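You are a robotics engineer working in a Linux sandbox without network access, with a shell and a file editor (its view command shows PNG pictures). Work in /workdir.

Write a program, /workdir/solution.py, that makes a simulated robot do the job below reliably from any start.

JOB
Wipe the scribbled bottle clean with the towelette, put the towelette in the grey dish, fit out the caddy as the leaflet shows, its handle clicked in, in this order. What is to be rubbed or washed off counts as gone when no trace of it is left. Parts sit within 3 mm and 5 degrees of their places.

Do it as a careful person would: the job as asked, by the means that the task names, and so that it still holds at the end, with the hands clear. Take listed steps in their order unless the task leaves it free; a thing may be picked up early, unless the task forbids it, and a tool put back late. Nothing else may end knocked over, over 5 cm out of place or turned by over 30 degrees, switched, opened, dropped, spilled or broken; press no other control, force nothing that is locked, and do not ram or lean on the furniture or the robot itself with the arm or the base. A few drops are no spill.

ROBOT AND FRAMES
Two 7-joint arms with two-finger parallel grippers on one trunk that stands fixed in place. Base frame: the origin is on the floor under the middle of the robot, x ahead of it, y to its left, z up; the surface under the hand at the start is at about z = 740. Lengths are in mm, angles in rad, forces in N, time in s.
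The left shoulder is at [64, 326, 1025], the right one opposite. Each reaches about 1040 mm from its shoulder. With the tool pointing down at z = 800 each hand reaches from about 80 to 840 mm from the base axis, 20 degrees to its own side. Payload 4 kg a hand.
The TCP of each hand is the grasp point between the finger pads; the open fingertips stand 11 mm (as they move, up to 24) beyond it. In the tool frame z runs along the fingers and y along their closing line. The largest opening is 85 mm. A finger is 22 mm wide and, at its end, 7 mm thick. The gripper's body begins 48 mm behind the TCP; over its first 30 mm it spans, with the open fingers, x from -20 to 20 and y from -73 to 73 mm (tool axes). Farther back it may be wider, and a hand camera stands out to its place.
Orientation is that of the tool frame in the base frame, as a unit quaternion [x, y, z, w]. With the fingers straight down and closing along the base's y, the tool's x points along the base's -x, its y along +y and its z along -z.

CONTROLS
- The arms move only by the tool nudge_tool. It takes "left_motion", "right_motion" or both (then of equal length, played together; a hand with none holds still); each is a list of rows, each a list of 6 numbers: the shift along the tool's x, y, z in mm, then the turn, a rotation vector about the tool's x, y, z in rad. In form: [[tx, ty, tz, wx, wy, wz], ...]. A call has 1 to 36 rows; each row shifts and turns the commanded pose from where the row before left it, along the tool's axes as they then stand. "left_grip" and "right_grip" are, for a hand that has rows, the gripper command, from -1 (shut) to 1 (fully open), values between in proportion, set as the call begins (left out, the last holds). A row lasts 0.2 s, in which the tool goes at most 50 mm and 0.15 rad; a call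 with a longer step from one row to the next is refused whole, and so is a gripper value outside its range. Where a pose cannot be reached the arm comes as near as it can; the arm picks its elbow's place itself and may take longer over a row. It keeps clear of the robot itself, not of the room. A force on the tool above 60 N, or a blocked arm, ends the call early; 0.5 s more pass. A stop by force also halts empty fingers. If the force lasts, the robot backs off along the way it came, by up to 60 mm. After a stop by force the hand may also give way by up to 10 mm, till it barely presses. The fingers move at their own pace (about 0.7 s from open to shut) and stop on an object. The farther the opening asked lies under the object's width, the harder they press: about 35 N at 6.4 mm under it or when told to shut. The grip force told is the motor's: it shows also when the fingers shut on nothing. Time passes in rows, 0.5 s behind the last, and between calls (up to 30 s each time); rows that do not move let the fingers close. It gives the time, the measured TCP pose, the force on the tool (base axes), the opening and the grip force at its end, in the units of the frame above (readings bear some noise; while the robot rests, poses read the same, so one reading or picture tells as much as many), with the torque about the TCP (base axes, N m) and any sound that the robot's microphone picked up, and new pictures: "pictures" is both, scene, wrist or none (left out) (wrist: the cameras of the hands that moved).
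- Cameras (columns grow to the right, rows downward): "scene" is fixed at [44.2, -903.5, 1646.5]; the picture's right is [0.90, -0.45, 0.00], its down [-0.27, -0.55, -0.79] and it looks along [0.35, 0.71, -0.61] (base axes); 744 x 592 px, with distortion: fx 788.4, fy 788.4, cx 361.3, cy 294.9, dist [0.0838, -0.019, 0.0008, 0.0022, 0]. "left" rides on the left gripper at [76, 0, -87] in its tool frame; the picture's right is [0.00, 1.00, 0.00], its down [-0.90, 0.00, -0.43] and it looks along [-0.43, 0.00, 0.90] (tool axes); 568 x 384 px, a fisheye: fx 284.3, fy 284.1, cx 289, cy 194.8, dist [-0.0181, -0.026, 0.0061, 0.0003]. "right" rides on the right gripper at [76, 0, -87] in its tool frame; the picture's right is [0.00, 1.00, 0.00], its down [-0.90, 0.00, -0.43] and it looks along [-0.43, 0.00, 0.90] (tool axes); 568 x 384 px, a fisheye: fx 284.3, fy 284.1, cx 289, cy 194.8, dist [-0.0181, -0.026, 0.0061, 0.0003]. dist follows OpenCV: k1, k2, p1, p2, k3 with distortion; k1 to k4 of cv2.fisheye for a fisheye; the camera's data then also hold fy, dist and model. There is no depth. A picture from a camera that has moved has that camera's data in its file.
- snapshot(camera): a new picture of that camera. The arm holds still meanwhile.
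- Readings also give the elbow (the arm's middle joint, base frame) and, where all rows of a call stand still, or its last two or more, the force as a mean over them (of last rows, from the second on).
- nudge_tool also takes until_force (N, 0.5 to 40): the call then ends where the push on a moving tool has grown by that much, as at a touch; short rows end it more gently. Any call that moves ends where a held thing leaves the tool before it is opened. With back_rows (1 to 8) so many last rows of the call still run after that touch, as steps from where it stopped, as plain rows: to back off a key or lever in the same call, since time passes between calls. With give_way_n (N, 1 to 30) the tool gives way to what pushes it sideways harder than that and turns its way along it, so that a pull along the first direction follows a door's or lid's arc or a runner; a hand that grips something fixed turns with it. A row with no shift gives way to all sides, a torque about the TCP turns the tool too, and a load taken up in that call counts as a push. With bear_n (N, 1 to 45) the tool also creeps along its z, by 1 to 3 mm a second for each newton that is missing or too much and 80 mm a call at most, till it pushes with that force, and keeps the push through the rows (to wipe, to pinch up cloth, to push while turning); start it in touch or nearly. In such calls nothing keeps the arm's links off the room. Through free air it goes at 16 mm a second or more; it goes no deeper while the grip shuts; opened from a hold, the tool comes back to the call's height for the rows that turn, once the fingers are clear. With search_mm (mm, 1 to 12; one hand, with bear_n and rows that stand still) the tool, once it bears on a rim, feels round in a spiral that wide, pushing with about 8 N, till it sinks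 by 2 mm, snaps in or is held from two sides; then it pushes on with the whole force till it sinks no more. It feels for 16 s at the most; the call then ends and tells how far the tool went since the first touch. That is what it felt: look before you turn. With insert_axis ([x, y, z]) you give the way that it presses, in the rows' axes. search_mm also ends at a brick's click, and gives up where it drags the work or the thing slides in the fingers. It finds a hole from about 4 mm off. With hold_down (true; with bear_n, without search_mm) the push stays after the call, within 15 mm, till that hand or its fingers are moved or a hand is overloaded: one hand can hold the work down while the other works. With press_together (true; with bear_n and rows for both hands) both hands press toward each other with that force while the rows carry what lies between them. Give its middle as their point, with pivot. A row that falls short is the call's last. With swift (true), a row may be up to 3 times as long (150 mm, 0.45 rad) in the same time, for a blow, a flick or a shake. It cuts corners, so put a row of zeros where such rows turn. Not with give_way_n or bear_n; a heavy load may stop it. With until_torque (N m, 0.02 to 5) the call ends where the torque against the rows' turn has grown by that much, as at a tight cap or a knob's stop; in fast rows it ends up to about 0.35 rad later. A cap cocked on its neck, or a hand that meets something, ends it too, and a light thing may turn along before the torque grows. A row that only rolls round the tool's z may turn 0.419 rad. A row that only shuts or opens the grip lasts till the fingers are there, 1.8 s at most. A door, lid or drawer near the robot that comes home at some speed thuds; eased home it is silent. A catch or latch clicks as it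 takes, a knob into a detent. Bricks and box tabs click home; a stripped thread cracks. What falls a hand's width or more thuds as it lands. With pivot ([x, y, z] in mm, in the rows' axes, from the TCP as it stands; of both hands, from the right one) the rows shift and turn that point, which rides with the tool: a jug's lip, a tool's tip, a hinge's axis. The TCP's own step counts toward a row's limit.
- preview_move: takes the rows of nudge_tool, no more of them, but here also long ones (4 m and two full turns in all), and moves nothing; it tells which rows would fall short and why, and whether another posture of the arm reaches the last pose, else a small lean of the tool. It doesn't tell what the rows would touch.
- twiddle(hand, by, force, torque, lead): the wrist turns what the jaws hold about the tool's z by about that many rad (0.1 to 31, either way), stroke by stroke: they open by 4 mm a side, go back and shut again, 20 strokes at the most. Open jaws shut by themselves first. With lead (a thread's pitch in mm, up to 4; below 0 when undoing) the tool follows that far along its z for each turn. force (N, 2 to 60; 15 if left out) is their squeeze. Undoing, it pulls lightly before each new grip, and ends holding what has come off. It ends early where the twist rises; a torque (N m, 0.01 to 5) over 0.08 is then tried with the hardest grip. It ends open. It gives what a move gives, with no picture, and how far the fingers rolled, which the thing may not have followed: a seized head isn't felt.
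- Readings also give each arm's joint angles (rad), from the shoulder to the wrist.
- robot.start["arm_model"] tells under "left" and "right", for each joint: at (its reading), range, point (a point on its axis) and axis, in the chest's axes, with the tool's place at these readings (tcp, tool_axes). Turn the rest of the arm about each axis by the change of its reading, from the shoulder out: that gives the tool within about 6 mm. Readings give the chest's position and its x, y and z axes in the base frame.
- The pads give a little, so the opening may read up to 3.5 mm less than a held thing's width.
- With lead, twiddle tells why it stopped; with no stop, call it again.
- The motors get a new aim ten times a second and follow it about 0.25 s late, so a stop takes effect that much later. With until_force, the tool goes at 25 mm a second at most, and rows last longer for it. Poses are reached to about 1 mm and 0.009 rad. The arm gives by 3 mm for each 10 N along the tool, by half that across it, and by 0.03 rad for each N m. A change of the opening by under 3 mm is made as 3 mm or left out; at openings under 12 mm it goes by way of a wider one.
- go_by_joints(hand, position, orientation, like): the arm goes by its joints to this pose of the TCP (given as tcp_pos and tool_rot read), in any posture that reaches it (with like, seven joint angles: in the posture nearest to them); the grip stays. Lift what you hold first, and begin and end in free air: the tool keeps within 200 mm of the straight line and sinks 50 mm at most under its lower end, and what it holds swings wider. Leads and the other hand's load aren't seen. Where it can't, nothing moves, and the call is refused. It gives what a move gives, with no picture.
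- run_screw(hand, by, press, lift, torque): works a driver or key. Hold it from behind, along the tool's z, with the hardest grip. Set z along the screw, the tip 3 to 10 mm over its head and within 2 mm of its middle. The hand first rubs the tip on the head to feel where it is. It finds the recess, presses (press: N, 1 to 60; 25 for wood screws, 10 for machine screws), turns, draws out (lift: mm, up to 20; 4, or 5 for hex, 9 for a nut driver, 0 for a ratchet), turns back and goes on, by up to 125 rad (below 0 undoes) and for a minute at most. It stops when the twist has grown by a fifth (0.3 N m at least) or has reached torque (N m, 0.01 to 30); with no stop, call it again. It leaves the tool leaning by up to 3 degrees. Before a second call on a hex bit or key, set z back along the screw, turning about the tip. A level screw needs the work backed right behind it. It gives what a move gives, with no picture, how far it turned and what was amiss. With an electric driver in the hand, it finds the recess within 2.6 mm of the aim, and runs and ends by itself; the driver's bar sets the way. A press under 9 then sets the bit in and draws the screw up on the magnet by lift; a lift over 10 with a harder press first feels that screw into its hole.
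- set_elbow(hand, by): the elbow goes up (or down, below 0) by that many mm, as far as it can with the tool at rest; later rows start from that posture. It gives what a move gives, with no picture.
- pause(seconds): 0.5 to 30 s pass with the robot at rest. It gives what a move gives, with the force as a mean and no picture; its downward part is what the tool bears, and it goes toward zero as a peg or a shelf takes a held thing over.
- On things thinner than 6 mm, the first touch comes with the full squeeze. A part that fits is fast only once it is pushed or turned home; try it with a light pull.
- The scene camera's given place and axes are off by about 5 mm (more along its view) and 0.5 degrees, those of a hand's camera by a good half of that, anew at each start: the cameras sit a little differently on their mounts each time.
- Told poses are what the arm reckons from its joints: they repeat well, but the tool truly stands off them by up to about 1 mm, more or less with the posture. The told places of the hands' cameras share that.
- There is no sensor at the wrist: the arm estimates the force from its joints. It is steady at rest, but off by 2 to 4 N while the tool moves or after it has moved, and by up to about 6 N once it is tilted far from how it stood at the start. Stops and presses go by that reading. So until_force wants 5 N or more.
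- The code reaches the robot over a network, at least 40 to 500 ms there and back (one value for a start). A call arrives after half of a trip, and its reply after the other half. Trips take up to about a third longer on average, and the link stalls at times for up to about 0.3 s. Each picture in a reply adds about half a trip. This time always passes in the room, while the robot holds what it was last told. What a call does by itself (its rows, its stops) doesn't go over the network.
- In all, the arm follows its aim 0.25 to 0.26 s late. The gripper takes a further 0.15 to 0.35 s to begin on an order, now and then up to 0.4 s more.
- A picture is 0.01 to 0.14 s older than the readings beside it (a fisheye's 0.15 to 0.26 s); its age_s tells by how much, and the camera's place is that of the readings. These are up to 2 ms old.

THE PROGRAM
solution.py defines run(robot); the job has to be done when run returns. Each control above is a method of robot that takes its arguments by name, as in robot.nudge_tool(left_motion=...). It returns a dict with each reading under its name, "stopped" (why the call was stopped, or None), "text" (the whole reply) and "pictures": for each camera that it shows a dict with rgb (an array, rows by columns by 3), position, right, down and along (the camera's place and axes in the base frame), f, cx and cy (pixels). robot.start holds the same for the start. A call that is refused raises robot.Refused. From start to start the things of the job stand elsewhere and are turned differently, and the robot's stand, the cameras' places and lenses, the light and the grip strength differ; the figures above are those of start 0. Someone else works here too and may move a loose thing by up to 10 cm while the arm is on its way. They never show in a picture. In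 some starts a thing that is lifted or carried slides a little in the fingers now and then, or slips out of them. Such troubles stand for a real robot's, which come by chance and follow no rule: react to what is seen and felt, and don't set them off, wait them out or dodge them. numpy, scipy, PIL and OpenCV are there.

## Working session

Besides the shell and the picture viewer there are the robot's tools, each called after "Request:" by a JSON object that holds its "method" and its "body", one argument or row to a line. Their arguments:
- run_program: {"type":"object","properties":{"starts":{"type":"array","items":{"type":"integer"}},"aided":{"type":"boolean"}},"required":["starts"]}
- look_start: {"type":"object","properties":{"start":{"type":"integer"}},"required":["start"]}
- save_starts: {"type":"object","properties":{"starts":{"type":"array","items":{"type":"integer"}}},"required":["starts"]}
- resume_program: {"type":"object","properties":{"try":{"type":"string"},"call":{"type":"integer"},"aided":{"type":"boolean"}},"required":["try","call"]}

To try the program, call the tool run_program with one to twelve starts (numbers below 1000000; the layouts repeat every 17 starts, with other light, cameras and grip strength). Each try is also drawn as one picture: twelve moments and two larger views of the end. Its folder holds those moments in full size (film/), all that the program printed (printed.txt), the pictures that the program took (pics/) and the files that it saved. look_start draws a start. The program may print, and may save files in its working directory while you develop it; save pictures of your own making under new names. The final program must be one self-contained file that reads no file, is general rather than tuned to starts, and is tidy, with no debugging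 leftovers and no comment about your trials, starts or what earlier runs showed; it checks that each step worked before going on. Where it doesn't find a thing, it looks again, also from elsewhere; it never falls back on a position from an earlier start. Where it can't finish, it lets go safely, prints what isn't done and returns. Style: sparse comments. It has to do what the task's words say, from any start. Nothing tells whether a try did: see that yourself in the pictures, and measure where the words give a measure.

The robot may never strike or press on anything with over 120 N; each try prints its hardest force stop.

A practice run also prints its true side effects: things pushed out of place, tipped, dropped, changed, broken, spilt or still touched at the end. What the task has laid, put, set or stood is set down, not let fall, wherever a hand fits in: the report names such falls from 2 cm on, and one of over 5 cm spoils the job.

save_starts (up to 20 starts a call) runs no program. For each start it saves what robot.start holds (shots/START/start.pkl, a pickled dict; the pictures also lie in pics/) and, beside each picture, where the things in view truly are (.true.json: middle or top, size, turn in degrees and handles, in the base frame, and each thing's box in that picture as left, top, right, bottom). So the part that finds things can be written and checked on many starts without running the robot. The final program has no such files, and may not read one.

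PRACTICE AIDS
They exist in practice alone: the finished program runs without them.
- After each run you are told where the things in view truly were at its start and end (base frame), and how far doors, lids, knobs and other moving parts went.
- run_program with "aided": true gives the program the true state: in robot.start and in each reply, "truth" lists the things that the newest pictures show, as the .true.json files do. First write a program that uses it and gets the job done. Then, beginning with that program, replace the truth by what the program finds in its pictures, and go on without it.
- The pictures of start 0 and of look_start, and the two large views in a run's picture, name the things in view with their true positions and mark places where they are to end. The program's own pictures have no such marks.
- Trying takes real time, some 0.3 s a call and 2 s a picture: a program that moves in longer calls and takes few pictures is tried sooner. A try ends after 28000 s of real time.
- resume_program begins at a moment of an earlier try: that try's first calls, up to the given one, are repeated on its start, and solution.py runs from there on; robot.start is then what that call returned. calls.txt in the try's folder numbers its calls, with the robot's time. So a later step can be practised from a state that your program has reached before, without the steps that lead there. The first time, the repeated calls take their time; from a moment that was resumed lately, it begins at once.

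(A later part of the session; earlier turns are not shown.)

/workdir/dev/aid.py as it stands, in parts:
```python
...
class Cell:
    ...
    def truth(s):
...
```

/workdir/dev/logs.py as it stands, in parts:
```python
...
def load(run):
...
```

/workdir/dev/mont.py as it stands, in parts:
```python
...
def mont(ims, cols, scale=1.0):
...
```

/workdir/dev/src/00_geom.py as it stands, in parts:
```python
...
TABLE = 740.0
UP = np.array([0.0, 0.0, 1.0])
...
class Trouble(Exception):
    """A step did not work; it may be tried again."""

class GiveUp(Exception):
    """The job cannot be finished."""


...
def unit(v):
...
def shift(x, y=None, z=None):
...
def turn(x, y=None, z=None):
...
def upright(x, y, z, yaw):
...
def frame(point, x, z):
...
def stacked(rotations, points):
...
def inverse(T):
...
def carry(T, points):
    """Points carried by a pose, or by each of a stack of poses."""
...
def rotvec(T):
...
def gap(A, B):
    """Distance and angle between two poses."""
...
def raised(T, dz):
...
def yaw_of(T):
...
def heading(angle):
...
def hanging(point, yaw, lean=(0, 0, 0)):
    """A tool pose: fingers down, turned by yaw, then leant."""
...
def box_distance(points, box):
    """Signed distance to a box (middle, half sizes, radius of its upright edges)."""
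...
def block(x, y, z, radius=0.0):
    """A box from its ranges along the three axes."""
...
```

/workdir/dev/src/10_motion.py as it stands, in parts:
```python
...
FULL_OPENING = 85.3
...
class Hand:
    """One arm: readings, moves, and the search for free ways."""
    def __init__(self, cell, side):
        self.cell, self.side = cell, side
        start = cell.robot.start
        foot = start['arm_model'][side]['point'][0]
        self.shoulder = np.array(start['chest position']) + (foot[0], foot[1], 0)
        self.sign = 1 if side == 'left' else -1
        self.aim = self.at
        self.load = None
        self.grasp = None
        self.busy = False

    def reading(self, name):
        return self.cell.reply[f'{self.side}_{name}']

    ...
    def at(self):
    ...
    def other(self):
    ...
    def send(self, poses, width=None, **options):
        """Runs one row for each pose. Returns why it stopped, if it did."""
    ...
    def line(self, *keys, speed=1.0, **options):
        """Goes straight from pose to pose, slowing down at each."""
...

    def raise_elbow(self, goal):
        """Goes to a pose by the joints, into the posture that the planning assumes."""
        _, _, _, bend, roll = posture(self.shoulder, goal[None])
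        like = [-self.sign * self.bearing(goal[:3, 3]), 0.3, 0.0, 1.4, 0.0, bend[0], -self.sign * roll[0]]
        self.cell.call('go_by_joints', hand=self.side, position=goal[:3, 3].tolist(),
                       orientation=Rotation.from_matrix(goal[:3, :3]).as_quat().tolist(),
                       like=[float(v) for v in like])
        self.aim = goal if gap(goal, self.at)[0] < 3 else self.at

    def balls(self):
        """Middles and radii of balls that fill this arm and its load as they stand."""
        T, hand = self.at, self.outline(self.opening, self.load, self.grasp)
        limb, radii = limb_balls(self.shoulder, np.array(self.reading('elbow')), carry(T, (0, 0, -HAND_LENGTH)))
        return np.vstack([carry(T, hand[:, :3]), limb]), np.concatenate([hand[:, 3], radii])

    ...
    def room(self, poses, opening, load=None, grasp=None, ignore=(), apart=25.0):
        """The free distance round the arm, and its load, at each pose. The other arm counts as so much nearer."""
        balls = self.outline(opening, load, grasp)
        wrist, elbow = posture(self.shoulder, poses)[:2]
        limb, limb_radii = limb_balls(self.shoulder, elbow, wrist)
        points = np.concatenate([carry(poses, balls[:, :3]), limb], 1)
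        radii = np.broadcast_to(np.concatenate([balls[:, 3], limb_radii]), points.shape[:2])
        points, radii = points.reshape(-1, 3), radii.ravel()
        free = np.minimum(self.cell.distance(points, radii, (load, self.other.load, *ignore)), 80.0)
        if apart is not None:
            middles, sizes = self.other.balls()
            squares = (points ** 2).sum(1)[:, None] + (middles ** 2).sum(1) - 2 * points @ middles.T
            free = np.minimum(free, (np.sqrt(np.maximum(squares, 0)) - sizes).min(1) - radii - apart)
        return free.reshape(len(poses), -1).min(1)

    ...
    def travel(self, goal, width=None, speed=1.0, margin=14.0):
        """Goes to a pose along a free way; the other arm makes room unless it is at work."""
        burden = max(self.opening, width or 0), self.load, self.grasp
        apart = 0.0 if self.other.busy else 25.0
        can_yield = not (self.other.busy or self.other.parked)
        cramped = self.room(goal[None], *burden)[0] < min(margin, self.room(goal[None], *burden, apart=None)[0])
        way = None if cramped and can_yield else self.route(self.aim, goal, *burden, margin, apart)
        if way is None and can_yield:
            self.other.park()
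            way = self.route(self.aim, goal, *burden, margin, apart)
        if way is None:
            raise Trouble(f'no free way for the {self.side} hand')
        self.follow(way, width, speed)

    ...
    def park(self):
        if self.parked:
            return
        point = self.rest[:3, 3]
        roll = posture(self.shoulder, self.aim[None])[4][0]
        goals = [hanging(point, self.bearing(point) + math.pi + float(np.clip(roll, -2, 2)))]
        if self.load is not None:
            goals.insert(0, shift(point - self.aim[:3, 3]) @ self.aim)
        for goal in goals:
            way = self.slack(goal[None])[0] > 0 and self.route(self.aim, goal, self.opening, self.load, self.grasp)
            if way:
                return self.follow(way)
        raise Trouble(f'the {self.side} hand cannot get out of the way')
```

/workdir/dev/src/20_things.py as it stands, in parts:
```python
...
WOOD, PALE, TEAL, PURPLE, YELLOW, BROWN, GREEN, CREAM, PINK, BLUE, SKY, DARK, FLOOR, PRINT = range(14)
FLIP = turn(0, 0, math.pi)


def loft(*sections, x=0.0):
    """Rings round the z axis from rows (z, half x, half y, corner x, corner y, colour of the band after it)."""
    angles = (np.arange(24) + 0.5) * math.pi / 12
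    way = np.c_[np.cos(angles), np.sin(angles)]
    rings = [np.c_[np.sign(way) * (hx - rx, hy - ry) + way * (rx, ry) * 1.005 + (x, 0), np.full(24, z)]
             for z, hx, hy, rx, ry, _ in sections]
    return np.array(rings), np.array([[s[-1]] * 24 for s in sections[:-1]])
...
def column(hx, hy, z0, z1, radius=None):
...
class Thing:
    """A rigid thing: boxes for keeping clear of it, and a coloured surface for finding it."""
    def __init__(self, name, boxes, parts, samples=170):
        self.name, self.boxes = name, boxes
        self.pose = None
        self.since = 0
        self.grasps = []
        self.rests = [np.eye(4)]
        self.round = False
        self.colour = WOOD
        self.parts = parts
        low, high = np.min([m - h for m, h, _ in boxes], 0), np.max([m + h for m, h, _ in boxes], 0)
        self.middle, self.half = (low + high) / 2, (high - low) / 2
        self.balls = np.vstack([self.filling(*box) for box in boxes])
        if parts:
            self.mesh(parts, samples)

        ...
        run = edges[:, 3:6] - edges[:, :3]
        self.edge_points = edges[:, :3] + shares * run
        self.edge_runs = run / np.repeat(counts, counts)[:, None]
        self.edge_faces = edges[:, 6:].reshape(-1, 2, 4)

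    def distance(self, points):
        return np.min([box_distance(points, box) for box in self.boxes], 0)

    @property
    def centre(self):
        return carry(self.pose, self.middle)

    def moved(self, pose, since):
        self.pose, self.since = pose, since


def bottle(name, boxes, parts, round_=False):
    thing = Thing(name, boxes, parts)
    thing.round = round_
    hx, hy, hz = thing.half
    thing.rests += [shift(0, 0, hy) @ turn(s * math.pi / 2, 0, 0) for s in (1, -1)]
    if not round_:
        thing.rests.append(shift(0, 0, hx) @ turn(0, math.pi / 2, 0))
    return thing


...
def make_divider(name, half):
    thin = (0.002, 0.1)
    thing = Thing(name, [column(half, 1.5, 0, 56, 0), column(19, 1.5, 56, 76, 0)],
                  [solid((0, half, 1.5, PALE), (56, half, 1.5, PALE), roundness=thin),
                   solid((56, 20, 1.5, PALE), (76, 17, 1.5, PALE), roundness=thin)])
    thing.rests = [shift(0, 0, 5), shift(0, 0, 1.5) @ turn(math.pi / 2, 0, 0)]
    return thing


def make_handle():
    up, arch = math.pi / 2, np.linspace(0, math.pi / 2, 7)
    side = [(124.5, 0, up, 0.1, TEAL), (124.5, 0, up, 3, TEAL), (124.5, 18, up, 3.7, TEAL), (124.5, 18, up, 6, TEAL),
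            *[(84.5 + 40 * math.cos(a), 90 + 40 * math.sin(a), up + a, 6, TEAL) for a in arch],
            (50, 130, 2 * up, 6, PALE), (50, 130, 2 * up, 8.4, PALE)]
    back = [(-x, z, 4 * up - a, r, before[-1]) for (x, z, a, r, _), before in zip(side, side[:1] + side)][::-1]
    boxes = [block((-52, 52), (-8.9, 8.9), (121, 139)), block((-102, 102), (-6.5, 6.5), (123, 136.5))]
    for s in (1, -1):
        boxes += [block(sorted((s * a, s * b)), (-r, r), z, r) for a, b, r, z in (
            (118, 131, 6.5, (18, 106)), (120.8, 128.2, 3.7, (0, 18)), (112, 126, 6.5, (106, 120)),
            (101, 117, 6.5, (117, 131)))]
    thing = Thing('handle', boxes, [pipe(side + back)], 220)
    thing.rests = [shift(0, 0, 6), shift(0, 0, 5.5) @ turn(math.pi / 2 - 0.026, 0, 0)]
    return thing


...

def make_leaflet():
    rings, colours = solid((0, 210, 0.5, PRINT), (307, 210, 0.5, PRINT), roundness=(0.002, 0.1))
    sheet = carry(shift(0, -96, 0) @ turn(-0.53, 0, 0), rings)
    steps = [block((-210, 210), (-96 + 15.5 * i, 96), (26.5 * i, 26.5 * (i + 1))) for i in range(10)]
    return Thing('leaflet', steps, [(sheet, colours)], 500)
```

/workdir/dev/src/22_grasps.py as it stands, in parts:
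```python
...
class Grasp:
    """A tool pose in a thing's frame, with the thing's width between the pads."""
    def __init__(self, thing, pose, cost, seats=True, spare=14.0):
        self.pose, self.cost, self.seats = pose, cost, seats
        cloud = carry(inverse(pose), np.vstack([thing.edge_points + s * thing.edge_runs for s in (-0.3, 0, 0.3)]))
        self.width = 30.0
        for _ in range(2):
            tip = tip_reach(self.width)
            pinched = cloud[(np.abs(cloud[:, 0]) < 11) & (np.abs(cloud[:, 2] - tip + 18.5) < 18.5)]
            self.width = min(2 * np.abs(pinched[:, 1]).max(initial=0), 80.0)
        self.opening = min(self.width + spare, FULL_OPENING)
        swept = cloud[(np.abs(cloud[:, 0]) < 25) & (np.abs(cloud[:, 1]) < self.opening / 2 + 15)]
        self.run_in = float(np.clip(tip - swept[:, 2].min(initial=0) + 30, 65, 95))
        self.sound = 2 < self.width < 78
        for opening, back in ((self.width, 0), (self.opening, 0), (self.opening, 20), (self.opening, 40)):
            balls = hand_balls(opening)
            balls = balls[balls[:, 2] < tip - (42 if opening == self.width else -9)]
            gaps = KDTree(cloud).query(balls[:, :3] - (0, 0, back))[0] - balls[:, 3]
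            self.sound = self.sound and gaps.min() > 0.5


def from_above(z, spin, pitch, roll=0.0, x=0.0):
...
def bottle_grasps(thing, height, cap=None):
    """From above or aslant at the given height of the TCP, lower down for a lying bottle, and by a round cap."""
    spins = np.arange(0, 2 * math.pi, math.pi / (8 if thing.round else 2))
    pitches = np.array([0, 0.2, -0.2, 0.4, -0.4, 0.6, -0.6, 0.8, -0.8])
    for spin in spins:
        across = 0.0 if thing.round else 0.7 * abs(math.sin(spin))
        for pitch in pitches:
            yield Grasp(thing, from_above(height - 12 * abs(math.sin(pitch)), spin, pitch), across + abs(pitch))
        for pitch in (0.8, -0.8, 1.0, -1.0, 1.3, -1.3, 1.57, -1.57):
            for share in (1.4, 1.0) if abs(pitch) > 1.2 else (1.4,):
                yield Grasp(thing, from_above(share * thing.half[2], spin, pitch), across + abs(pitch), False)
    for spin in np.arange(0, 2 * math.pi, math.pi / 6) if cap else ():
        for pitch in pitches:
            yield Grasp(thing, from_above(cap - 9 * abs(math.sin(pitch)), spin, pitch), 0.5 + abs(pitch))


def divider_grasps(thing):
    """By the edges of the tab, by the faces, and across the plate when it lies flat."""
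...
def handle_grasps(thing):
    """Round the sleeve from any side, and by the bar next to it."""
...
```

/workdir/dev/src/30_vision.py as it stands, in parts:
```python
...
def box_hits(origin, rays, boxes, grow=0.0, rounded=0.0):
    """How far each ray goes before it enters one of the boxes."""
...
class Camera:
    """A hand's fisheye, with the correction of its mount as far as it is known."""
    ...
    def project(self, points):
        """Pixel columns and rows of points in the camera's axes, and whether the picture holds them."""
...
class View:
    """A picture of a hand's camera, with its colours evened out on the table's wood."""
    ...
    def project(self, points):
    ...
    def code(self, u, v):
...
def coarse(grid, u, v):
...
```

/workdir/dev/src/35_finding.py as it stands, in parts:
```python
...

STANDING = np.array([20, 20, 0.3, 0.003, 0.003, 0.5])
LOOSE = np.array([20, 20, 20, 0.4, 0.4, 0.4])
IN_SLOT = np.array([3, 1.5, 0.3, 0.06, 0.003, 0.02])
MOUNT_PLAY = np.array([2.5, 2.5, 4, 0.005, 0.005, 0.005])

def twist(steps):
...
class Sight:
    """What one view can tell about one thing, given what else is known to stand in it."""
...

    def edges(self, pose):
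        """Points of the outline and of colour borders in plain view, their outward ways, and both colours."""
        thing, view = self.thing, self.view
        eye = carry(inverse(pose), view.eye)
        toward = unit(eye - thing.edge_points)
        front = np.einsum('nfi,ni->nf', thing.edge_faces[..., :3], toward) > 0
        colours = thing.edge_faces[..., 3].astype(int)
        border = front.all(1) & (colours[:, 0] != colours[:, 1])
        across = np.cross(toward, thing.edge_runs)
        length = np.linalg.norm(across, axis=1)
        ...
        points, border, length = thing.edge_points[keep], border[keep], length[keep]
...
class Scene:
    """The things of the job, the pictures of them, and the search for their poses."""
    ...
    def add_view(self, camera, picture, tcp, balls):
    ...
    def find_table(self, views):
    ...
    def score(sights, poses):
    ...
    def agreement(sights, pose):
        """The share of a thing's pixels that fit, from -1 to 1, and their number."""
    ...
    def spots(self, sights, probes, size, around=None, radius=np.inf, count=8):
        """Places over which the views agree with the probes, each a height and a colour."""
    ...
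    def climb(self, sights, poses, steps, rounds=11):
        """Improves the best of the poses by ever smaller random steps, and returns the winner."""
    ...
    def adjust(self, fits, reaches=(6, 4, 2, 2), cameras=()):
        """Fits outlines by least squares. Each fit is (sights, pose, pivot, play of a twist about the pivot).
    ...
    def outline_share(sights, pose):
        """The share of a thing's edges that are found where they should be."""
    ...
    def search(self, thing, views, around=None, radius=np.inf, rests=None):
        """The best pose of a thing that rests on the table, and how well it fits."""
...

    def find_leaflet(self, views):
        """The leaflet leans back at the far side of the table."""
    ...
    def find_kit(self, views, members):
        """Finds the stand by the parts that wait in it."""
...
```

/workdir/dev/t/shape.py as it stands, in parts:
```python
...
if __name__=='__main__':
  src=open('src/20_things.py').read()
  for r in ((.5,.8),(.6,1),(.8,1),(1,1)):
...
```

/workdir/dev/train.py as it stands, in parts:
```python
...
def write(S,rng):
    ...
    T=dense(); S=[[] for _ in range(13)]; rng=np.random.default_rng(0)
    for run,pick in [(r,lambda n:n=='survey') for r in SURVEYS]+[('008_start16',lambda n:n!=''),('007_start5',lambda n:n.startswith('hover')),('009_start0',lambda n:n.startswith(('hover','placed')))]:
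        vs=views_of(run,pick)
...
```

```bash
cd /workdir/dev && python3 - <<'E'
s=open('src/22_grasps.py').read()
s=s.replace("""            yield Grasp(thing, from_above(cap - 9 * abs(math.sin(pitch)), spin, pitch), 0.5 + abs(pitch))""",
"""            z = cap + 25.5 * math.cos(pitch) + 11 * abs(math.sin(pitch))
            yield Grasp(thing, from_above(z, spin, pitch), 0.8 + 1.3 * abs(pitch))""")
s=s.replace("""        self.sound = 2 < self.width < 78
""","""        self.sound = 2 < self.width < 78
        self.failures = 0
""")
s=s.replace("lower down for a lying bottle, and by a round cap.","lower down for a lying bottle, and by the cap.")
s=s.rstrip()+'''


def grasps_of(thing):
    tops = {'conditioner bottle': (108, 108.5), 'hair oil': (107, 106.5), 'bath foam': (119,), 'hand cream': (114,),
            'deodorant': (105,), 'talc': (104,)}
    if thing.name in tops:
        grasps = bottle_grasps(thing, *tops[thing.name])
    else:
        grasps = handle_grasps(thing) if thing.name == 'handle' else divider_grasps(thing)
    return [grasp for grasp in grasps if grasp.sound]
'''
open('src/22_grasps.py','w').write(s)

s=open('src/20_things.py').read()
s=s.replace("""        self.since = 0
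        self.grasps = []
""","""        self.since = 0
        self.play = STANDING
        self.doubted = False
        self.front_known = False
        self.grasps = []
""")
s=s.replace("""FLIP = turn(0, 0, math.pi)
""","""FLIP = turn(0, 0, math.pi)

# How far a pose may be off: shifts along x, y, z and turns about them.
STANDING = np.array([20, 20, 0.3, 0.003, 0.003, 0.5])
IN_SLOT = np.array([3, 2, 0.3, 0.06, 0.003, 0.03])
IN_CADDY = np.array([5, 5, 2, 0.04, 0.04, 0.15])
IN_HAND = np.array([2, 0.4, 3, 0.012, 0.05, 0.035])
LOOSE = np.array([12, 12, 12, 0.25, 0.25, 0.25])
""")
s=s.replace("""    def moved(self, pose, since):
        self.pose, self.since = pose, since
""","""    @property
    def pivot(self):
        \"\"\"A level frame under the thing's middle.\"\"\"
        low = carry(self.pose, self.edge_points)[:, 2].min()
        return upright(*self.centre[:2], low, yaw_of(self.pose))

    def moved(self, pose, since, play):
        self.pose, self.since, self.play, self.doubted = pose, since, play, False
""")
s=s.replace("""    thing.rests += [shift(0, 0, hy) @ turn(s * math.pi / 2, 0, 0) for s in (1, -1)]
    if not round_:
        thing.rests.append(shift(0, 0, hx) @ turn(0, math.pi / 2, 0))
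""","""    thing.rests += [shift(0, 0, hy) @ turn(s * math.pi / 2, 0, 0) for s in (1, -1)]
""").replace("    hx, hy, hz = thing.half\n","    hy = thing.half[1]\n")
s=s.replace("thing.rests = [shift(0, 0, 5), shift(0, 0, 1.5) @ turn(math.pi / 2, 0, 0)]","thing.rests = [shift(0, 0, 1.5) @ turn(math.pi / 2, 0, 0)]")
s=s.replace("thing.rests = [shift(0, 0, 6), shift(0, 0, 5.5) @ turn(math.pi / 2 - 0.026, 0, 0)]","thing.rests = [shift(0, 0, 5.5) @ turn(math.pi / 2 - 0.026, 0, 0)]")
s=s.replace('''def make_leaflet():''','''def make_bundle():
    """The towelette as it hangs from the fingers."""
    return Thing('bundle', [column(42, 42, 0, 30), column(28, 28, 30, 60)], [])


def make_leaflet():''')
open('src/20_things.py','w').write(s)

s=open('src/35_finding.py').read()
a=s.index("STANDING = "); b=s.index("MOUNT_PLAY")
s=s[:a]+s[b:]
open('src/35_finding.py','w').write(s)

s=open('src/10_motion.py').read()
s=s.replace("""        self.grasp = None
        self.busy = False
""","""        self.grasp = None
        self.hold = None
        self.pinch = 0.0
        self.busy = False
""")
s=s.replace('''    def balls(self):
        """Middles and radii of balls that fill this arm and its load as they stand."""
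        T, hand = self.at, self.outline(self.opening, self.load, self.grasp)''','''    def balls(self, loaded=True):
        """Middles and radii of balls that fill this arm and its load as they stand."""
        T, hand = self.at, self.outline(self.opening, self.load if loaded else None, self.grasp)''')
s=s.replace("""            middles, sizes = self.other.balls()
""","""            middles, sizes = self.other.balls(self.other.load not in (load, *ignore))
""")
s=s.replace('''    def raise_elbow(self, goal):''','''    def holding(self):
        """Whether the load is still between the fingers."""
        if self.reading('finger_force') < 8:
            self.send([self.aim] * 4)
        return self.opening > 0.45 * self.pinch

    def raise_elbow(self, goal):''')
open('src/10_motion.py','w').write(s)
E
cat > src/40_cell.py <<'E'


# ---------------------------------------------------------------- looking

SURVEY = {'right': ((480, -300, -90), (600, -90, -90), (620, -350, 90), (480, -110, 90)),
          'left': ((560, 330, 90), (590, 90, 90), (460, 230, -90), (580, 480, -90))}


def aimed(eye, target, up):
    """The tool pose whose camera, at eye, shows the target above the fingers."""
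    way = unit(target - eye)
    return frame(eye, unit(up - way * (up @ way)), way) @ turn(0, 0.26, 0) @ shift(-MOUNT[:3, 3])


class Cell(Scene):
    """The robot in the scene: it takes pictures and keeps track of where things are."""

    def __init__(self, robot):
        super().__init__()
        self.robot, self.reply = robot, dict(robot.start)
        self.hands = self.left, self.right = Hand(self, 'left'), Hand(self, 'right')
        self.cameras = {hand.side: Camera(robot.start['pictures'][hand.side]) for hand in self.hands}
        self.bundle = make_bundle()
        self.walls = [block((-300, 120), (-340, 340), (0, 1130))]
        self.waiting = list(self.slots)
        self.fitted = []
        self.sounds = []

    def call(self, name, **arguments):
        try:
            reply = getattr(self.robot, name)(**arguments)
        except self.robot.Refused as refusal:
            raise Trouble(f'{name} was refused: {refusal}')
        self.reply.update(reply)
        self.sounds += [line for line in reply['text'].splitlines() if line.startswith('heard')]
        return reply

    def holder(self, thing):
        return next((hand for hand in self.hands if hand.load is thing), None)

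    def distance(self, points, radii, ignore=()):
        """The free distance round each ball."""
        free = points[:, 2] - TABLE + 1.5
        for wall in self.walls:
            free = np.minimum(free, box_distance(points, wall))
        for thing in self.things:
            if thing.pose is not None and thing not in ignore:
                local = carry(inverse(thing.pose), points)
                near = (np.abs(local - thing.middle) - thing.half).max(1) < radii + 80
                if near.any():
                    free[near] = np.minimum(free[near], thing.distance(local[near]))
        return free - radii

    def look(self, hand):
        """Takes a picture, and doubts every thing that it does not show in its place."""
        hand.send([hand.aim], pictures='wrist')
        balls = [h.balls(h.load is self.bundle) for h in self.hands]
        view = self.add_view(self.cameras[hand.side], self.reply['pictures'][hand.side], hand.reading('tcp_pos'),
                             (np.vstack([b[0] for b in balls]), np.concatenate([b[1] for b in balls])))
        for h in self.hands:
            if h.load not in (None, self.bundle):
                pose = h.at @ inverse(h.grasp)
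                distance, angle = gap(pose, h.load.pose)
                h.load.moved(pose, view.number if distance > 0.5 or angle > 0.004 else h.load.since, IN_HAND)
        for thing in self.things:
            if thing.pose is None or thing.doubted or thing in (self.stand, self.leaflet) or self.holder(thing):
                continue
            sight = self.sights(thing, [view])[0]
            sight.trust[:] = 1
            share, pixels = self.agreement([sight], thing.pose)
            if pixels > 300 and share < (0.45 if thing in (self.caddy, self.dish) else -0.2):
                self.doubt(thing, view.number)
        return view

    def doubt(self, thing, since):
        thing.doubted, thing.since, thing.front_known = True, since, False

    def views_of(self, thing, most=8):
        return [view for view in self.views if view.number >= thing.since][-most:]

    def hidden(self, eye, points, ignore=()):
        """The share of the points that something hides from the eye."""
        lengths = np.linalg.norm(points - eye, axis=1)
        rays, hit = (points - eye) / lengths[:, None], np.zeros(len(points), bool)
        for thing in self.things:
            if thing.pose is not None and thing not in ignore:
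                hit |= box_hits(carry(inverse(thing.pose), eye), rays @ thing.pose[:3, :3], thing.boxes) < lengths - 6
        for hand in self.hands:
            if hand.busy:
                middles, radii = hand.balls(False)
                along = np.clip(rays @ (middles - eye).T, 0, lengths[:, None])
                hit |= (np.linalg.norm(eye + along[..., None] * rays[:, None] - middles, axis=-1) < radii).any(1)
        return hit.mean()

    def peek(self, points, reach=260, heights=(1.45, 1.15, 0.85), toward=None, unlike=(), ignore=()):
        """Brings a free camera to where it sees the points, if possible from a new side, and takes a picture."""
        points = np.atleast_2d(points)
        target, options = points.mean(0), []
        for height in heights:
            for side in np.arange(-math.pi, math.pi, math.pi / 8):
                way = math.cos(height) * heading(side + (toward or 0)) + math.sin(height) * UP
                eye = target + reach * way
                cost = 5 * self.hidden(eye, points, ignore) + (0 if toward is None else 2.5 * abs(side))
                cost += sum(6 * max(way @ unit(view.eye - target) - 0.6, 0) for view in unlike)
                poses = np.array([aimed(eye, target, heading(a)) for a in np.arange(8) * math.pi / 4])
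                for hand in self.hands:
                    if not hand.busy and hand.load in (None, self.bundle):
                        effort = np.linalg.norm(eye - hand.aim[:3, 3]) / 600 + (hand.load is not None)
                        spins = np.linalg.norm(rotvec(inverse(hand.aim) @ poses), axis=1)
                        options += [(cost + effort + 0.25 * spin + 3 * max(0.3 - slack, 0), hand, T)
                                    for T, spin, slack in zip(poses, spins, hand.slack(poses)) if slack > 0.04]
        tries = 0
        for _, hand, T in sorted(options, key=lambda option: option[0]):
            apart = 5.0 if hand.other.busy else None
            if hand.room(T[None], FULL_OPENING, hand.load, hand.grasp, apart=apart)[0] < 22:
                continue
            if not hand.other.busy and np.linalg.norm(hand.other.at[:2, 3] - target[:2]) < 250:
                hand.other.park()
            try:
                hand.travel(T, None if hand.load else FULL_OPENING)
            except NoWay:
                tries += 1
                if tries == 4:
                    break
            else:
                return self.look(hand)
        raise Trouble('no camera gets a view of the place')

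    def tour(self):
        """Pictures of the whole table from above."""
        views = []
        for hand in (self.right, self.left):
            if hand.busy or hand.load not in (None, self.bundle):
                continue
            if not hand.other.busy:
                hand.other.park()
            for x, y, yaw in SURVEY[hand.side]:
                try:
                    hand.travel(hanging((x, y, 1085), math.radians(yaw)), None if hand.load else FULL_OPENING)
                except NoWay:
                    continue
                views.append(self.look(hand))
        return views

    def survey(self):
        """Finds everything and corrects the mounts of both cameras on the way."""
        self.left.raise_elbow(self.left.rest)
        x, y, yaw = SURVEY['right'][0]
        self.right.raise_elbow(hanging((x, y, 1085), math.radians(yaw)))
        views = self.tour()
        self.find_table(views)
        shares = {}
        for thing in (self.caddy, self.leaflet, self.dish, self.towelette, self.stand, *self.bottles, self.leaflet):
            if thing is self.leaflet:
                thing.pose = self.find_leaflet(views)
            elif thing is self.stand:
                pose, shares[thing] = self.find_kit(views, self.waiting)
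                self.set_stand(pose, 0)
            else:
                thing.pose, shares[thing] = self.search(thing, views)
        sure = [thing for thing in (self.caddy, self.dish, *self.bottles, *self.slots)
                if shares[self.stand if thing in self.slots else thing] > 0.25]
        fits = [(self.sights(thing, views), thing.pose, thing.pivot, thing.play) for thing in sure]
        for thing, pose in zip(sure, self.adjust(fits, (6, 4, 3, 2, 2), list(self.cameras.values()))):
            thing.pose = pose
        for thing, share in shares.items():
            if share <= 0.25:
                self.doubt(self.handle if thing is self.stand else thing, 0)
        self.clear_doubts()
        self.fence()

    def fence(self):
        """What lies beyond the things of the job has not been looked at, so the hands keep out of it."""
        corners = np.vstack([carry(thing.pose, thing.balls[:, :3]) for thing in self.things])
        far, left, right = corners[:, 0].max(), corners[:, 1].max() + 90, min(corners[:, 1].min(), -420) - 110
        self.walls += [block((0, 1500), (left, 1500), (0, 870)), block((0, 1500), (-1500, right), (0, 870)),
                       block((far + 20, 2000), (-1500, 1500), (0, 2000))]

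    def set_stand(self, pose, since):
        if pose is not None:
            self.stand.moved(pose, since, STANDING)
            for thing in self.waiting:
                thing.moved(pose @ self.slots[thing], since, IN_SLOT)

    def set_caddy(self, pose, since):
        """What is in the caddy goes with it."""
        for thing in self.fitted:
            thing.pose = pose @ inverse(self.caddy.pose) @ thing.pose
            thing.since = max(thing.since, since)
        self.caddy.moved(pose, since, STANDING)

    def track(self, thing, most=8):
        """Refines a thing's pose on the pictures since it last moved; the newest must show it there."""
        view = self.views[-1]
        newest = self.sights(thing, [view])
        if not thing.doubted:
            pose = self.adjust([(newest, thing.pose, thing.pivot, thing.play)], (9, 5, 3, 2))[0]
            if self.outline_share(newest, pose) < 0.3:
                self.doubt(thing, view.number)
        if thing.doubted:
            raise Trouble(f'the {thing.name} is not where it was')
        if np.linalg.norm(carry(pose, thing.middle) - thing.centre) > 3.5:
            thing.since = view.number
        views = self.views_of(thing, most)
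        if len(views) > 1:
            pose = self.adjust([(self.sights(thing, views), pose, thing.pivot, thing.play)], (3, 2))[0]
        if thing is self.caddy:
            self.set_caddy(pose, thing.since)
        thing.pose = pose

    def check_grasp(self, hand):
        """Measures how the load sits in the fingers; it may have slid or tipped."""
        thing, tool = hand.load, hand.at
        sights = self.sights(thing, self.views_of(thing, 4))
        down = -tool[2, :3] * (1, 0, 1)
        steps = np.array([(*slide * down, 0, tip, 0) for slide in np.arange(-4, 34, 2.0)
                          for tip in np.arange(-9, 10) * 0.04])
        poses = tool @ twist(steps) @ inverse(hand.grasp)
        pixels = self.agreement(sights, thing.pose)[1]
        scores = self.score(sights, poses) / max(pixels, 1) - np.abs(steps) @ (0.004, 0, 0.004, 0, 0.4, 0)
        pose = self.adjust([(sights, poses[scores.argmax()], tool, IN_HAND)], (8, 5, 3, 2, 2))[0]
        thing.pose, hand.grasp = pose, inverse(pose) @ tool

    def clear_doubts(self):
        for _ in range(3):
            for thing in self.things:
                if thing.doubted:
                    self.locate(thing)

    def locate(self, thing):
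        """Finds a thing that has fallen or was moved, looking from more and more places."""
        last, thing.pose = thing.pose, None
        target = np.array([560.0, 0, TABLE + 30]) if last is None else carry(last, thing.middle)
        around = None if last is None else target.copy()
        try:
            for attempt in range(9):
                if attempt == 4:
                    views, around = self.tour(), None
                else:
                    target[2] = min(target[2], TABLE + 50)
                    cloud = target + np.array([(0, 0, 0), (50, 0, 0), (-50, 0, 0), (0, 50, 0), (0, -50, 0)])
                    self.peek(cloud, 310, unlike=self.views_of(thing, 2), ignore=(thing,))
                    views = self.views_of(thing, 3 + attempt // 2)
                if len(views) < 2:
                    continue
                pose, play, sure = self.hunt(thing, views, around, last)
                if sure:
                    last = None
                    return self.found(thing, pose, play, views[0].number)
                if pose is not None:
                    target = carry(pose, thing.middle)
            raise GiveUp(f'the {thing.name} cannot be found')
        finally:
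            if last is not None:
                thing.pose = last

    def hunt(self, thing, views, around, last):
        """The likeliest pose of a thing, the play that this pose has, and whether the pictures bear it out."""
        sights, guesses = self.sights(thing, views), []
        radius = np.inf if around is None else 330
        if thing in self.waiting:
            stand = self.find_kit(views, self.waiting)[0]
            guesses += [] if stand is None else [(stand @ self.slots[thing], IN_SLOT, 1.1)]
        guesses.append((self.search(thing, views, around, radius, thing.rests)[0], STANDING, 1.1))
        if thing.grasps:
            guesses.append((self.tumbled(sights, around, radius, last), LOOSE, 1.0))
        best = -np.inf, None, None
        for pose, play, favour in guesses:
            if pose is not None:
                thing.pose = pose
                pose = self.adjust([(sights, pose, thing.pivot, play)], (5, 3, 2))[0]
                thing.pose = None
                best = max(best, (favour * self.score(sights, pose[None])[0], pose, play), key=lambda b: b[0])
        _, pose, play = best
        if pose is None:
            return None, None, False
        seen = [self.agreement([sight], pose) for sight in sights]
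        seen = [share for share, pixels in seen if pixels > 200]
        if thing is self.towelette:
            return pose, play, len(seen) > 1 and self.cloth_heap(pose, views) is not None
        outline = self.outline_share(sights, pose)
        return pose, play, len(seen) > 1 and min(seen) > -0.2 and np.mean(seen) > 0.1 and outline > 0.35

    def found(self, thing, pose, play, since):
        if thing is self.caddy:
            thing.pose = self.caddy_was
            self.set_caddy(pose, since)
        elif play is IN_SLOT:
            self.set_stand(upright(*carry(pose, -self.slots[thing][:3, 3])[:2], TABLE, yaw_of(pose)), since)
        for group in (self.fitted, self.waiting):
            if thing in group and play is not IN_SLOT:
                group.remove(thing)
        thing.moved(pose, since, play)
E
python3 - <<'E'
s=open('/workdir/dev/src/00_geom.py').read()
s=s.replace('''class GiveUp(''','''class NoWay(Trouble):
    """There is no free way for an arm."""


class GiveUp(''')
open('/workdir/dev/src/00_geom.py','w').write(s)
s=open('/workdir/dev/src/10_motion.py').read()
s=s.replace("raise Trouble(f'no free way","raise NoWay(f'no free way").replace("raise Trouble(f'the {self.side} hand cannot get out","raise NoWay(f'the {self.side} hand cannot get out")
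open('/workdir/dev/src/10_motion.py','w').write(s)
s=open('/workdir/dev/src/40_cell.py').read()
s=s.replace("""                if sure:
                    last = None
                    return self.found(thing, pose, play, views[0].number)
                if pose is not None:
                    target = carry(pose, thing.middle)
            raise GiveUp(f'the {thing.name} cannot be found')
        finally:
            if last is not None:
                thing.pose = last
""","""                if sure:
                    break
                if pose is not None:
                    target = carry(pose, thing.middle)
            else:
                raise GiveUp(f'the {thing.name} cannot be found')
        finally:
            thing.pose = last
        self.found(thing, pose, play, views[0].number)
""").replace("""            thing.pose = self.caddy_was
""","")
open('/workdir/dev/src/40_cell.py','w').write(s)
s=open('/workdir/dev/src/35_finding.py').read()
s=s.replace('''    def find_leaflet(self''','''    def tumbled(self, sights, around, radius, last):
        """The best pose of a thing that may lean or lie on something in any way."""
        thing = sights[0].thing
        anchor = np.array([0, 0, 130.0]) if thing is self.handle else thing.middle
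        colour = PALE if thing is self.handle else thing.colour
        turns = Rotation.random(260, random_state=self.random)
        seeds = [stacked(turns, (x, y, z) - turns.apply(anchor))
                 for z in TABLE + np.array([20, 45, 75, 105, 140])
                 for x, y in self.spots(sights, [(z, colour)], 20, around, radius, 3)]
        seeds += [] if last is None else [[raised(last, dz) for dz in range(-100, 1, 4)]]
        if not seeds:
            return None
        poses = np.concatenate(seeds)
        poses = poses[carry(poses, thing.points[::6])[..., 2].min(1) > TABLE - 12]
        return self.climb(sights, poses, np.array([12, 12, 12, 0.3, 0.3, 0.3]), 15) if len(poses) else None

    def cloth_heap(self, pose, views):
        """The middle of the pale patch on the table near a pose, or None."""
        steps = np.arange(-110, 111, 4)
        grid = pose[:3, 3] + np.stack(np.meshgrid(steps, steps, 6), -1)[:, :, 0]
        votes = np.zeros(grid.shape[:2])
        for sight in self.sights(self.towelette, views):
            u, v, shown = sight.view.project(grid)
            shown &= coarse(sight.near, u, v) > np.linalg.norm(grid - sight.view.eye, axis=-1) - 10
            fit = 2 * View.match[sight.view.code(u, v), PALE] - 1
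            votes += shown * np.where(fit > 0, fit * (coarse(sight.trust, u, v) > 0.5), 1.5 * fit)
        depth = ndimage.distance_transform_edt(np.pad(votes > 0.3, 1))[1:-1, 1:-1]
        return grid[depth > 0.75 * depth.max()].mean(0) if depth.max() > 3.5 else None

    def find_leaflet(self''')
open('/workdir/dev/src/35_finding.py','w').write(s)
E
cat > t/v.py <<'E'
import sys; sys.path.insert(0,'/workdir/dev')
from lab import *
vs=views_of('010_start5',lambda n:n!='')
print([(i,v.note,v.side) for i,v in enumerate(vs)])
pick=[v for v in vs if v.note in('cloth','cloth up','dish','held') or v.note.startswith('face') and v.side=='right']
cv2.imwrite('/tmp/a.png',mont([v.raw[...,::-1] for v in pick[:12]],4,.75))
E
python3 t/v.py
```

```text
[(0, 'survey', 'right'), (1, 'survey', 'left'), (2, 'cloth', 'left'), (3, 'cloth up', 'left'), (4, 'held', 'right'), (5, 'station', 'right'), (6, 'laid', 'right'), (7, 'look', 'left'), (8, 'face 0', 'left'), (9, 'face 0', 'right'), (10, 'touch', 'right'), (11, 'rubbed', 'right'), (12, 'face 1', 'left'), (13, 'face 1', 'right'), (14, 'touch', 'right'), (15, 'rubbed', 'right'), (16, 'face 2', 'left'), (17, 'face 2', 'right'), (18, 'touch', 'right'), (19, 'rubbed', 'right'), (20, 'face 3', 'left'), (21, 'face 3', 'right'), (22, 'erect', 'right'), (23, 'back', 'right'), (24, 'dish', 'left'), (25, 'dish', 'left'), (26, 'dish', 'left')]
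```

View /tmp/a.png

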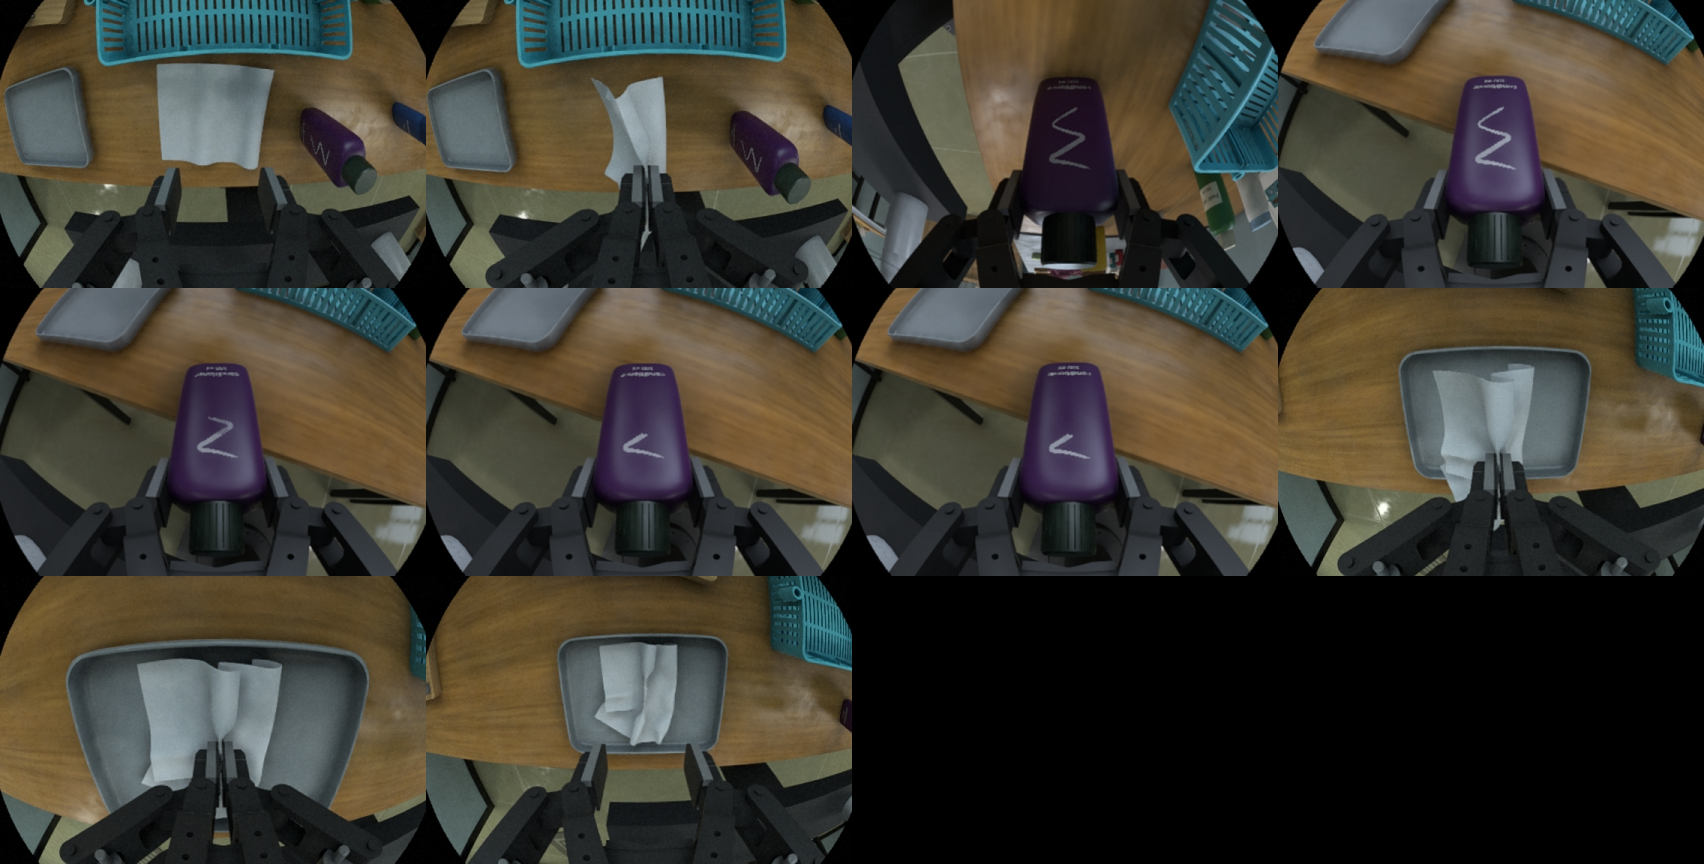

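```bash
cd /workdir/dev && python3 - <<'E'
s=open('src/20_things.py').read()
s=s.replace("[column(42, 42, 0, 30), column(28, 28, 30, 60)]","[column(62, 45, 0, 30, 20), column(55, 25, 30, 60, 10)]")
open('src/20_things.py','w').write(s)
s=open('src/35_finding.py').read()
s=s.replace('''    def edges(self, pose):''','''    def skin(self, pose, points, normals):
        """The colours at points of the thing's surface, and how squarely each is seen."""
        view = self.view
        toward = carry(inverse(pose), view.eye) - points
        u, v, shown = view.project(carry(pose, points))
        shown &= coarse(self.near, u, v) > np.linalg.norm(toward, axis=-1) - 8
        rgb = cv2.remap(view.rgb(), u.astype(np.float32), v.astype(np.float32), cv2.INTER_LINEAR)
        return rgb, shown * np.maximum((unit(toward) * normals).sum(-1), 0)

    def marks(self, pose):
        """Where thin light lines lie on the front of the scribbled bottle, and where that can be told."""
        x, z = np.meshgrid(FACE_X, FACE_Z)
        bulge = np.clip((np.abs(x) - 10) / 17, 0, 1)
        rgb, square = self.skin(pose, np.dstack([x, -1 - 15 * np.sqrt(1 - bulge ** 2), z]), (0, -1, 0))
        level = np.log(cv2.GaussianBlur(rgb[..., 1], (0, 0), 0.8) + 12)
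        clear = ndimage.minimum_filter(square, (13, 5)) > 0.2
        return clear * (level - ndimage.grey_opening(ndimage.median_filter(level, 3), (19, 1))), clear

    def edges(self, pose):''')
s=s.replace("MOUNT_PLAY = ","FACE_X, FACE_Z = np.arange(-18, 18.1, 0.5), np.arange(3, 96, 0.5)\nMOUNT_PLAY = ")
open('src/35_finding.py','w').write(s)
E
cat > t/v.py <<'E'
import sys; sys.path.insert(0,'/workdir/dev')
from lab import *
vs=views_of('010_start5',lambda n:n!=''); S=Scene(); t=S.scribbled; ims=[]
al=math.radians(25); g=frame((0,0,98),(0,-math.cos(al),-math.sin(al)),(0,math.sin(al),-math.cos(al)))
def show(s,p):
    m,c=s.marks(p); x,z=np.meshgrid(FACE_X,FACE_Z); rgbv=s.skin(p,np.dstack([x,-16+0*x,z]),(0,-1,0))[0]
    k=FACE_Z>24; print('  area>.12,.2,.3',[(m[k]>a).sum()/4 for a in(.12,.2,.3)],'print',(m[~k]>.2).sum()/4,'clear',c.mean().round(2))
    ims.append(np.hstack([np.clip(rgbv*1.5,0,255)[...,::-1],np.repeat(np.clip(m*600,0,255)[...,None],3,2)]).astype(np.uint8)[::-1])
for i in (4,9,13,17,21):
    v=vs[i]; tool=v.told@inverse(MOUNT); t.pose=tool@inverse(g); s=Sight(v,t,[])
    p=S.adjust([([s],t.pose,tool,IN_HAND*2)],(14,8,5,3,2))[0]; D=inverse(tool)@p@g; print(i,D[:3,3],np.degrees(rotvec(D)),S.outline_share([s],p)); show(s,p)
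vs=views_of('008_start16',lambda n:n!=''); 
for v in vs:
    if v.note.startswith('side scr'):
        t.pose=v.truth[t.name]; s=Sight(v,t,[]); p=S.adjust([([s],t.pose,t.pivot,LOOSE*.2)],(9,5,3,2))[0]
        for f in (np.eye(4),FLIP):
            if s.marks(p@f)[1].mean()>.3: show(s,p@f)
cv2.imwrite('/tmp/a.png',mont(ims,5,1.6))
t=S.bottles[1]; a=np.radians(np.arange(-180,180,3.)); N=np.stack([np.sin(a),-np.cos(a),0*a],-1)
for v in vs:
    if v.note.startswith('side hair'):
        t.pose=v.truth[t.name]; s=Sight(v,t,[]); p=S.adjust([([s],t.pose,t.pivot,LOOSE*(.2,.2,.2,.1,.1,.001))],(9,5,3,2))[0]
        zs=np.arange(30,82,2.); c,q=s.skin(p,19*N+zs[:,None,None]*UP,N); L=(c[...,0]/(c[...,1]+1)>.8)&(q>.25)
        print(v.note,'seen',np.degrees(a[q[12]>.25])[[0,-1]],'label',np.degrees(a[L.mean(0)>.35]).round()[[0,-1]] if (L.mean(0)>.35).any() else None,zs[L.sum(1)>5][[0,-1]] if (L.sum(1)>5).any() else '')
E
python3 t/v.py
```

```text
4 [-0.12 -0.14  0.14] [-0.16  0.79 -0.35] 0.7790697674418605
  area>.12,.2,.3 [np.float64(368.25), np.float64(336.5), np.float64(304.25)] print 244.75 clear 1.0
9 [ 0.12 -0.18 -0.7 ] [-0.27  1.24 -0.45] 0.6781609195402298
  area>.12,.2,.3 [np.float64(330.25), np.float64(292.0), np.float64(255.5)] print 235.25 clear 1.0
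13 [ 0.01 -0.15 -0.63] [-0.25  1.72 -0.4 ] 0.6744186046511628
  area>.12,.2,.3 [np.float64(221.75), np.float64(191.75), np.float64(165.0)] print 244.25 clear 1.0
17 [-0.48 -0.21 -0.14] [-0.37  1.97 -0.46] 0.6744186046511628
  area>.12,.2,.3 [np.float64(131.25), np.float64(116.5), np.float64(98.5)] print 250.25 clear 1.0
21 [-0.4  -0.26 -0.38] [-0.69  2.49 -1.06] 0.6781609195402298
  area>.12,.2,.3 [np.float64(131.0), np.float64(117.25), np.float64(100.25)] print 242.75 clear 1.0
  area>.12,.2,.3 [np.float64(407.0), np.float64(374.5), np.float64(337.75)] print 269.0 clear 1.0
side hair oil bottle -90 15 seen [-66.  69.] label [-66.  69.] [38. 70.]
side hair oil bottle 180 15 seen [-156.  -21.] label [-156.  -21.] [30. 70.]
```

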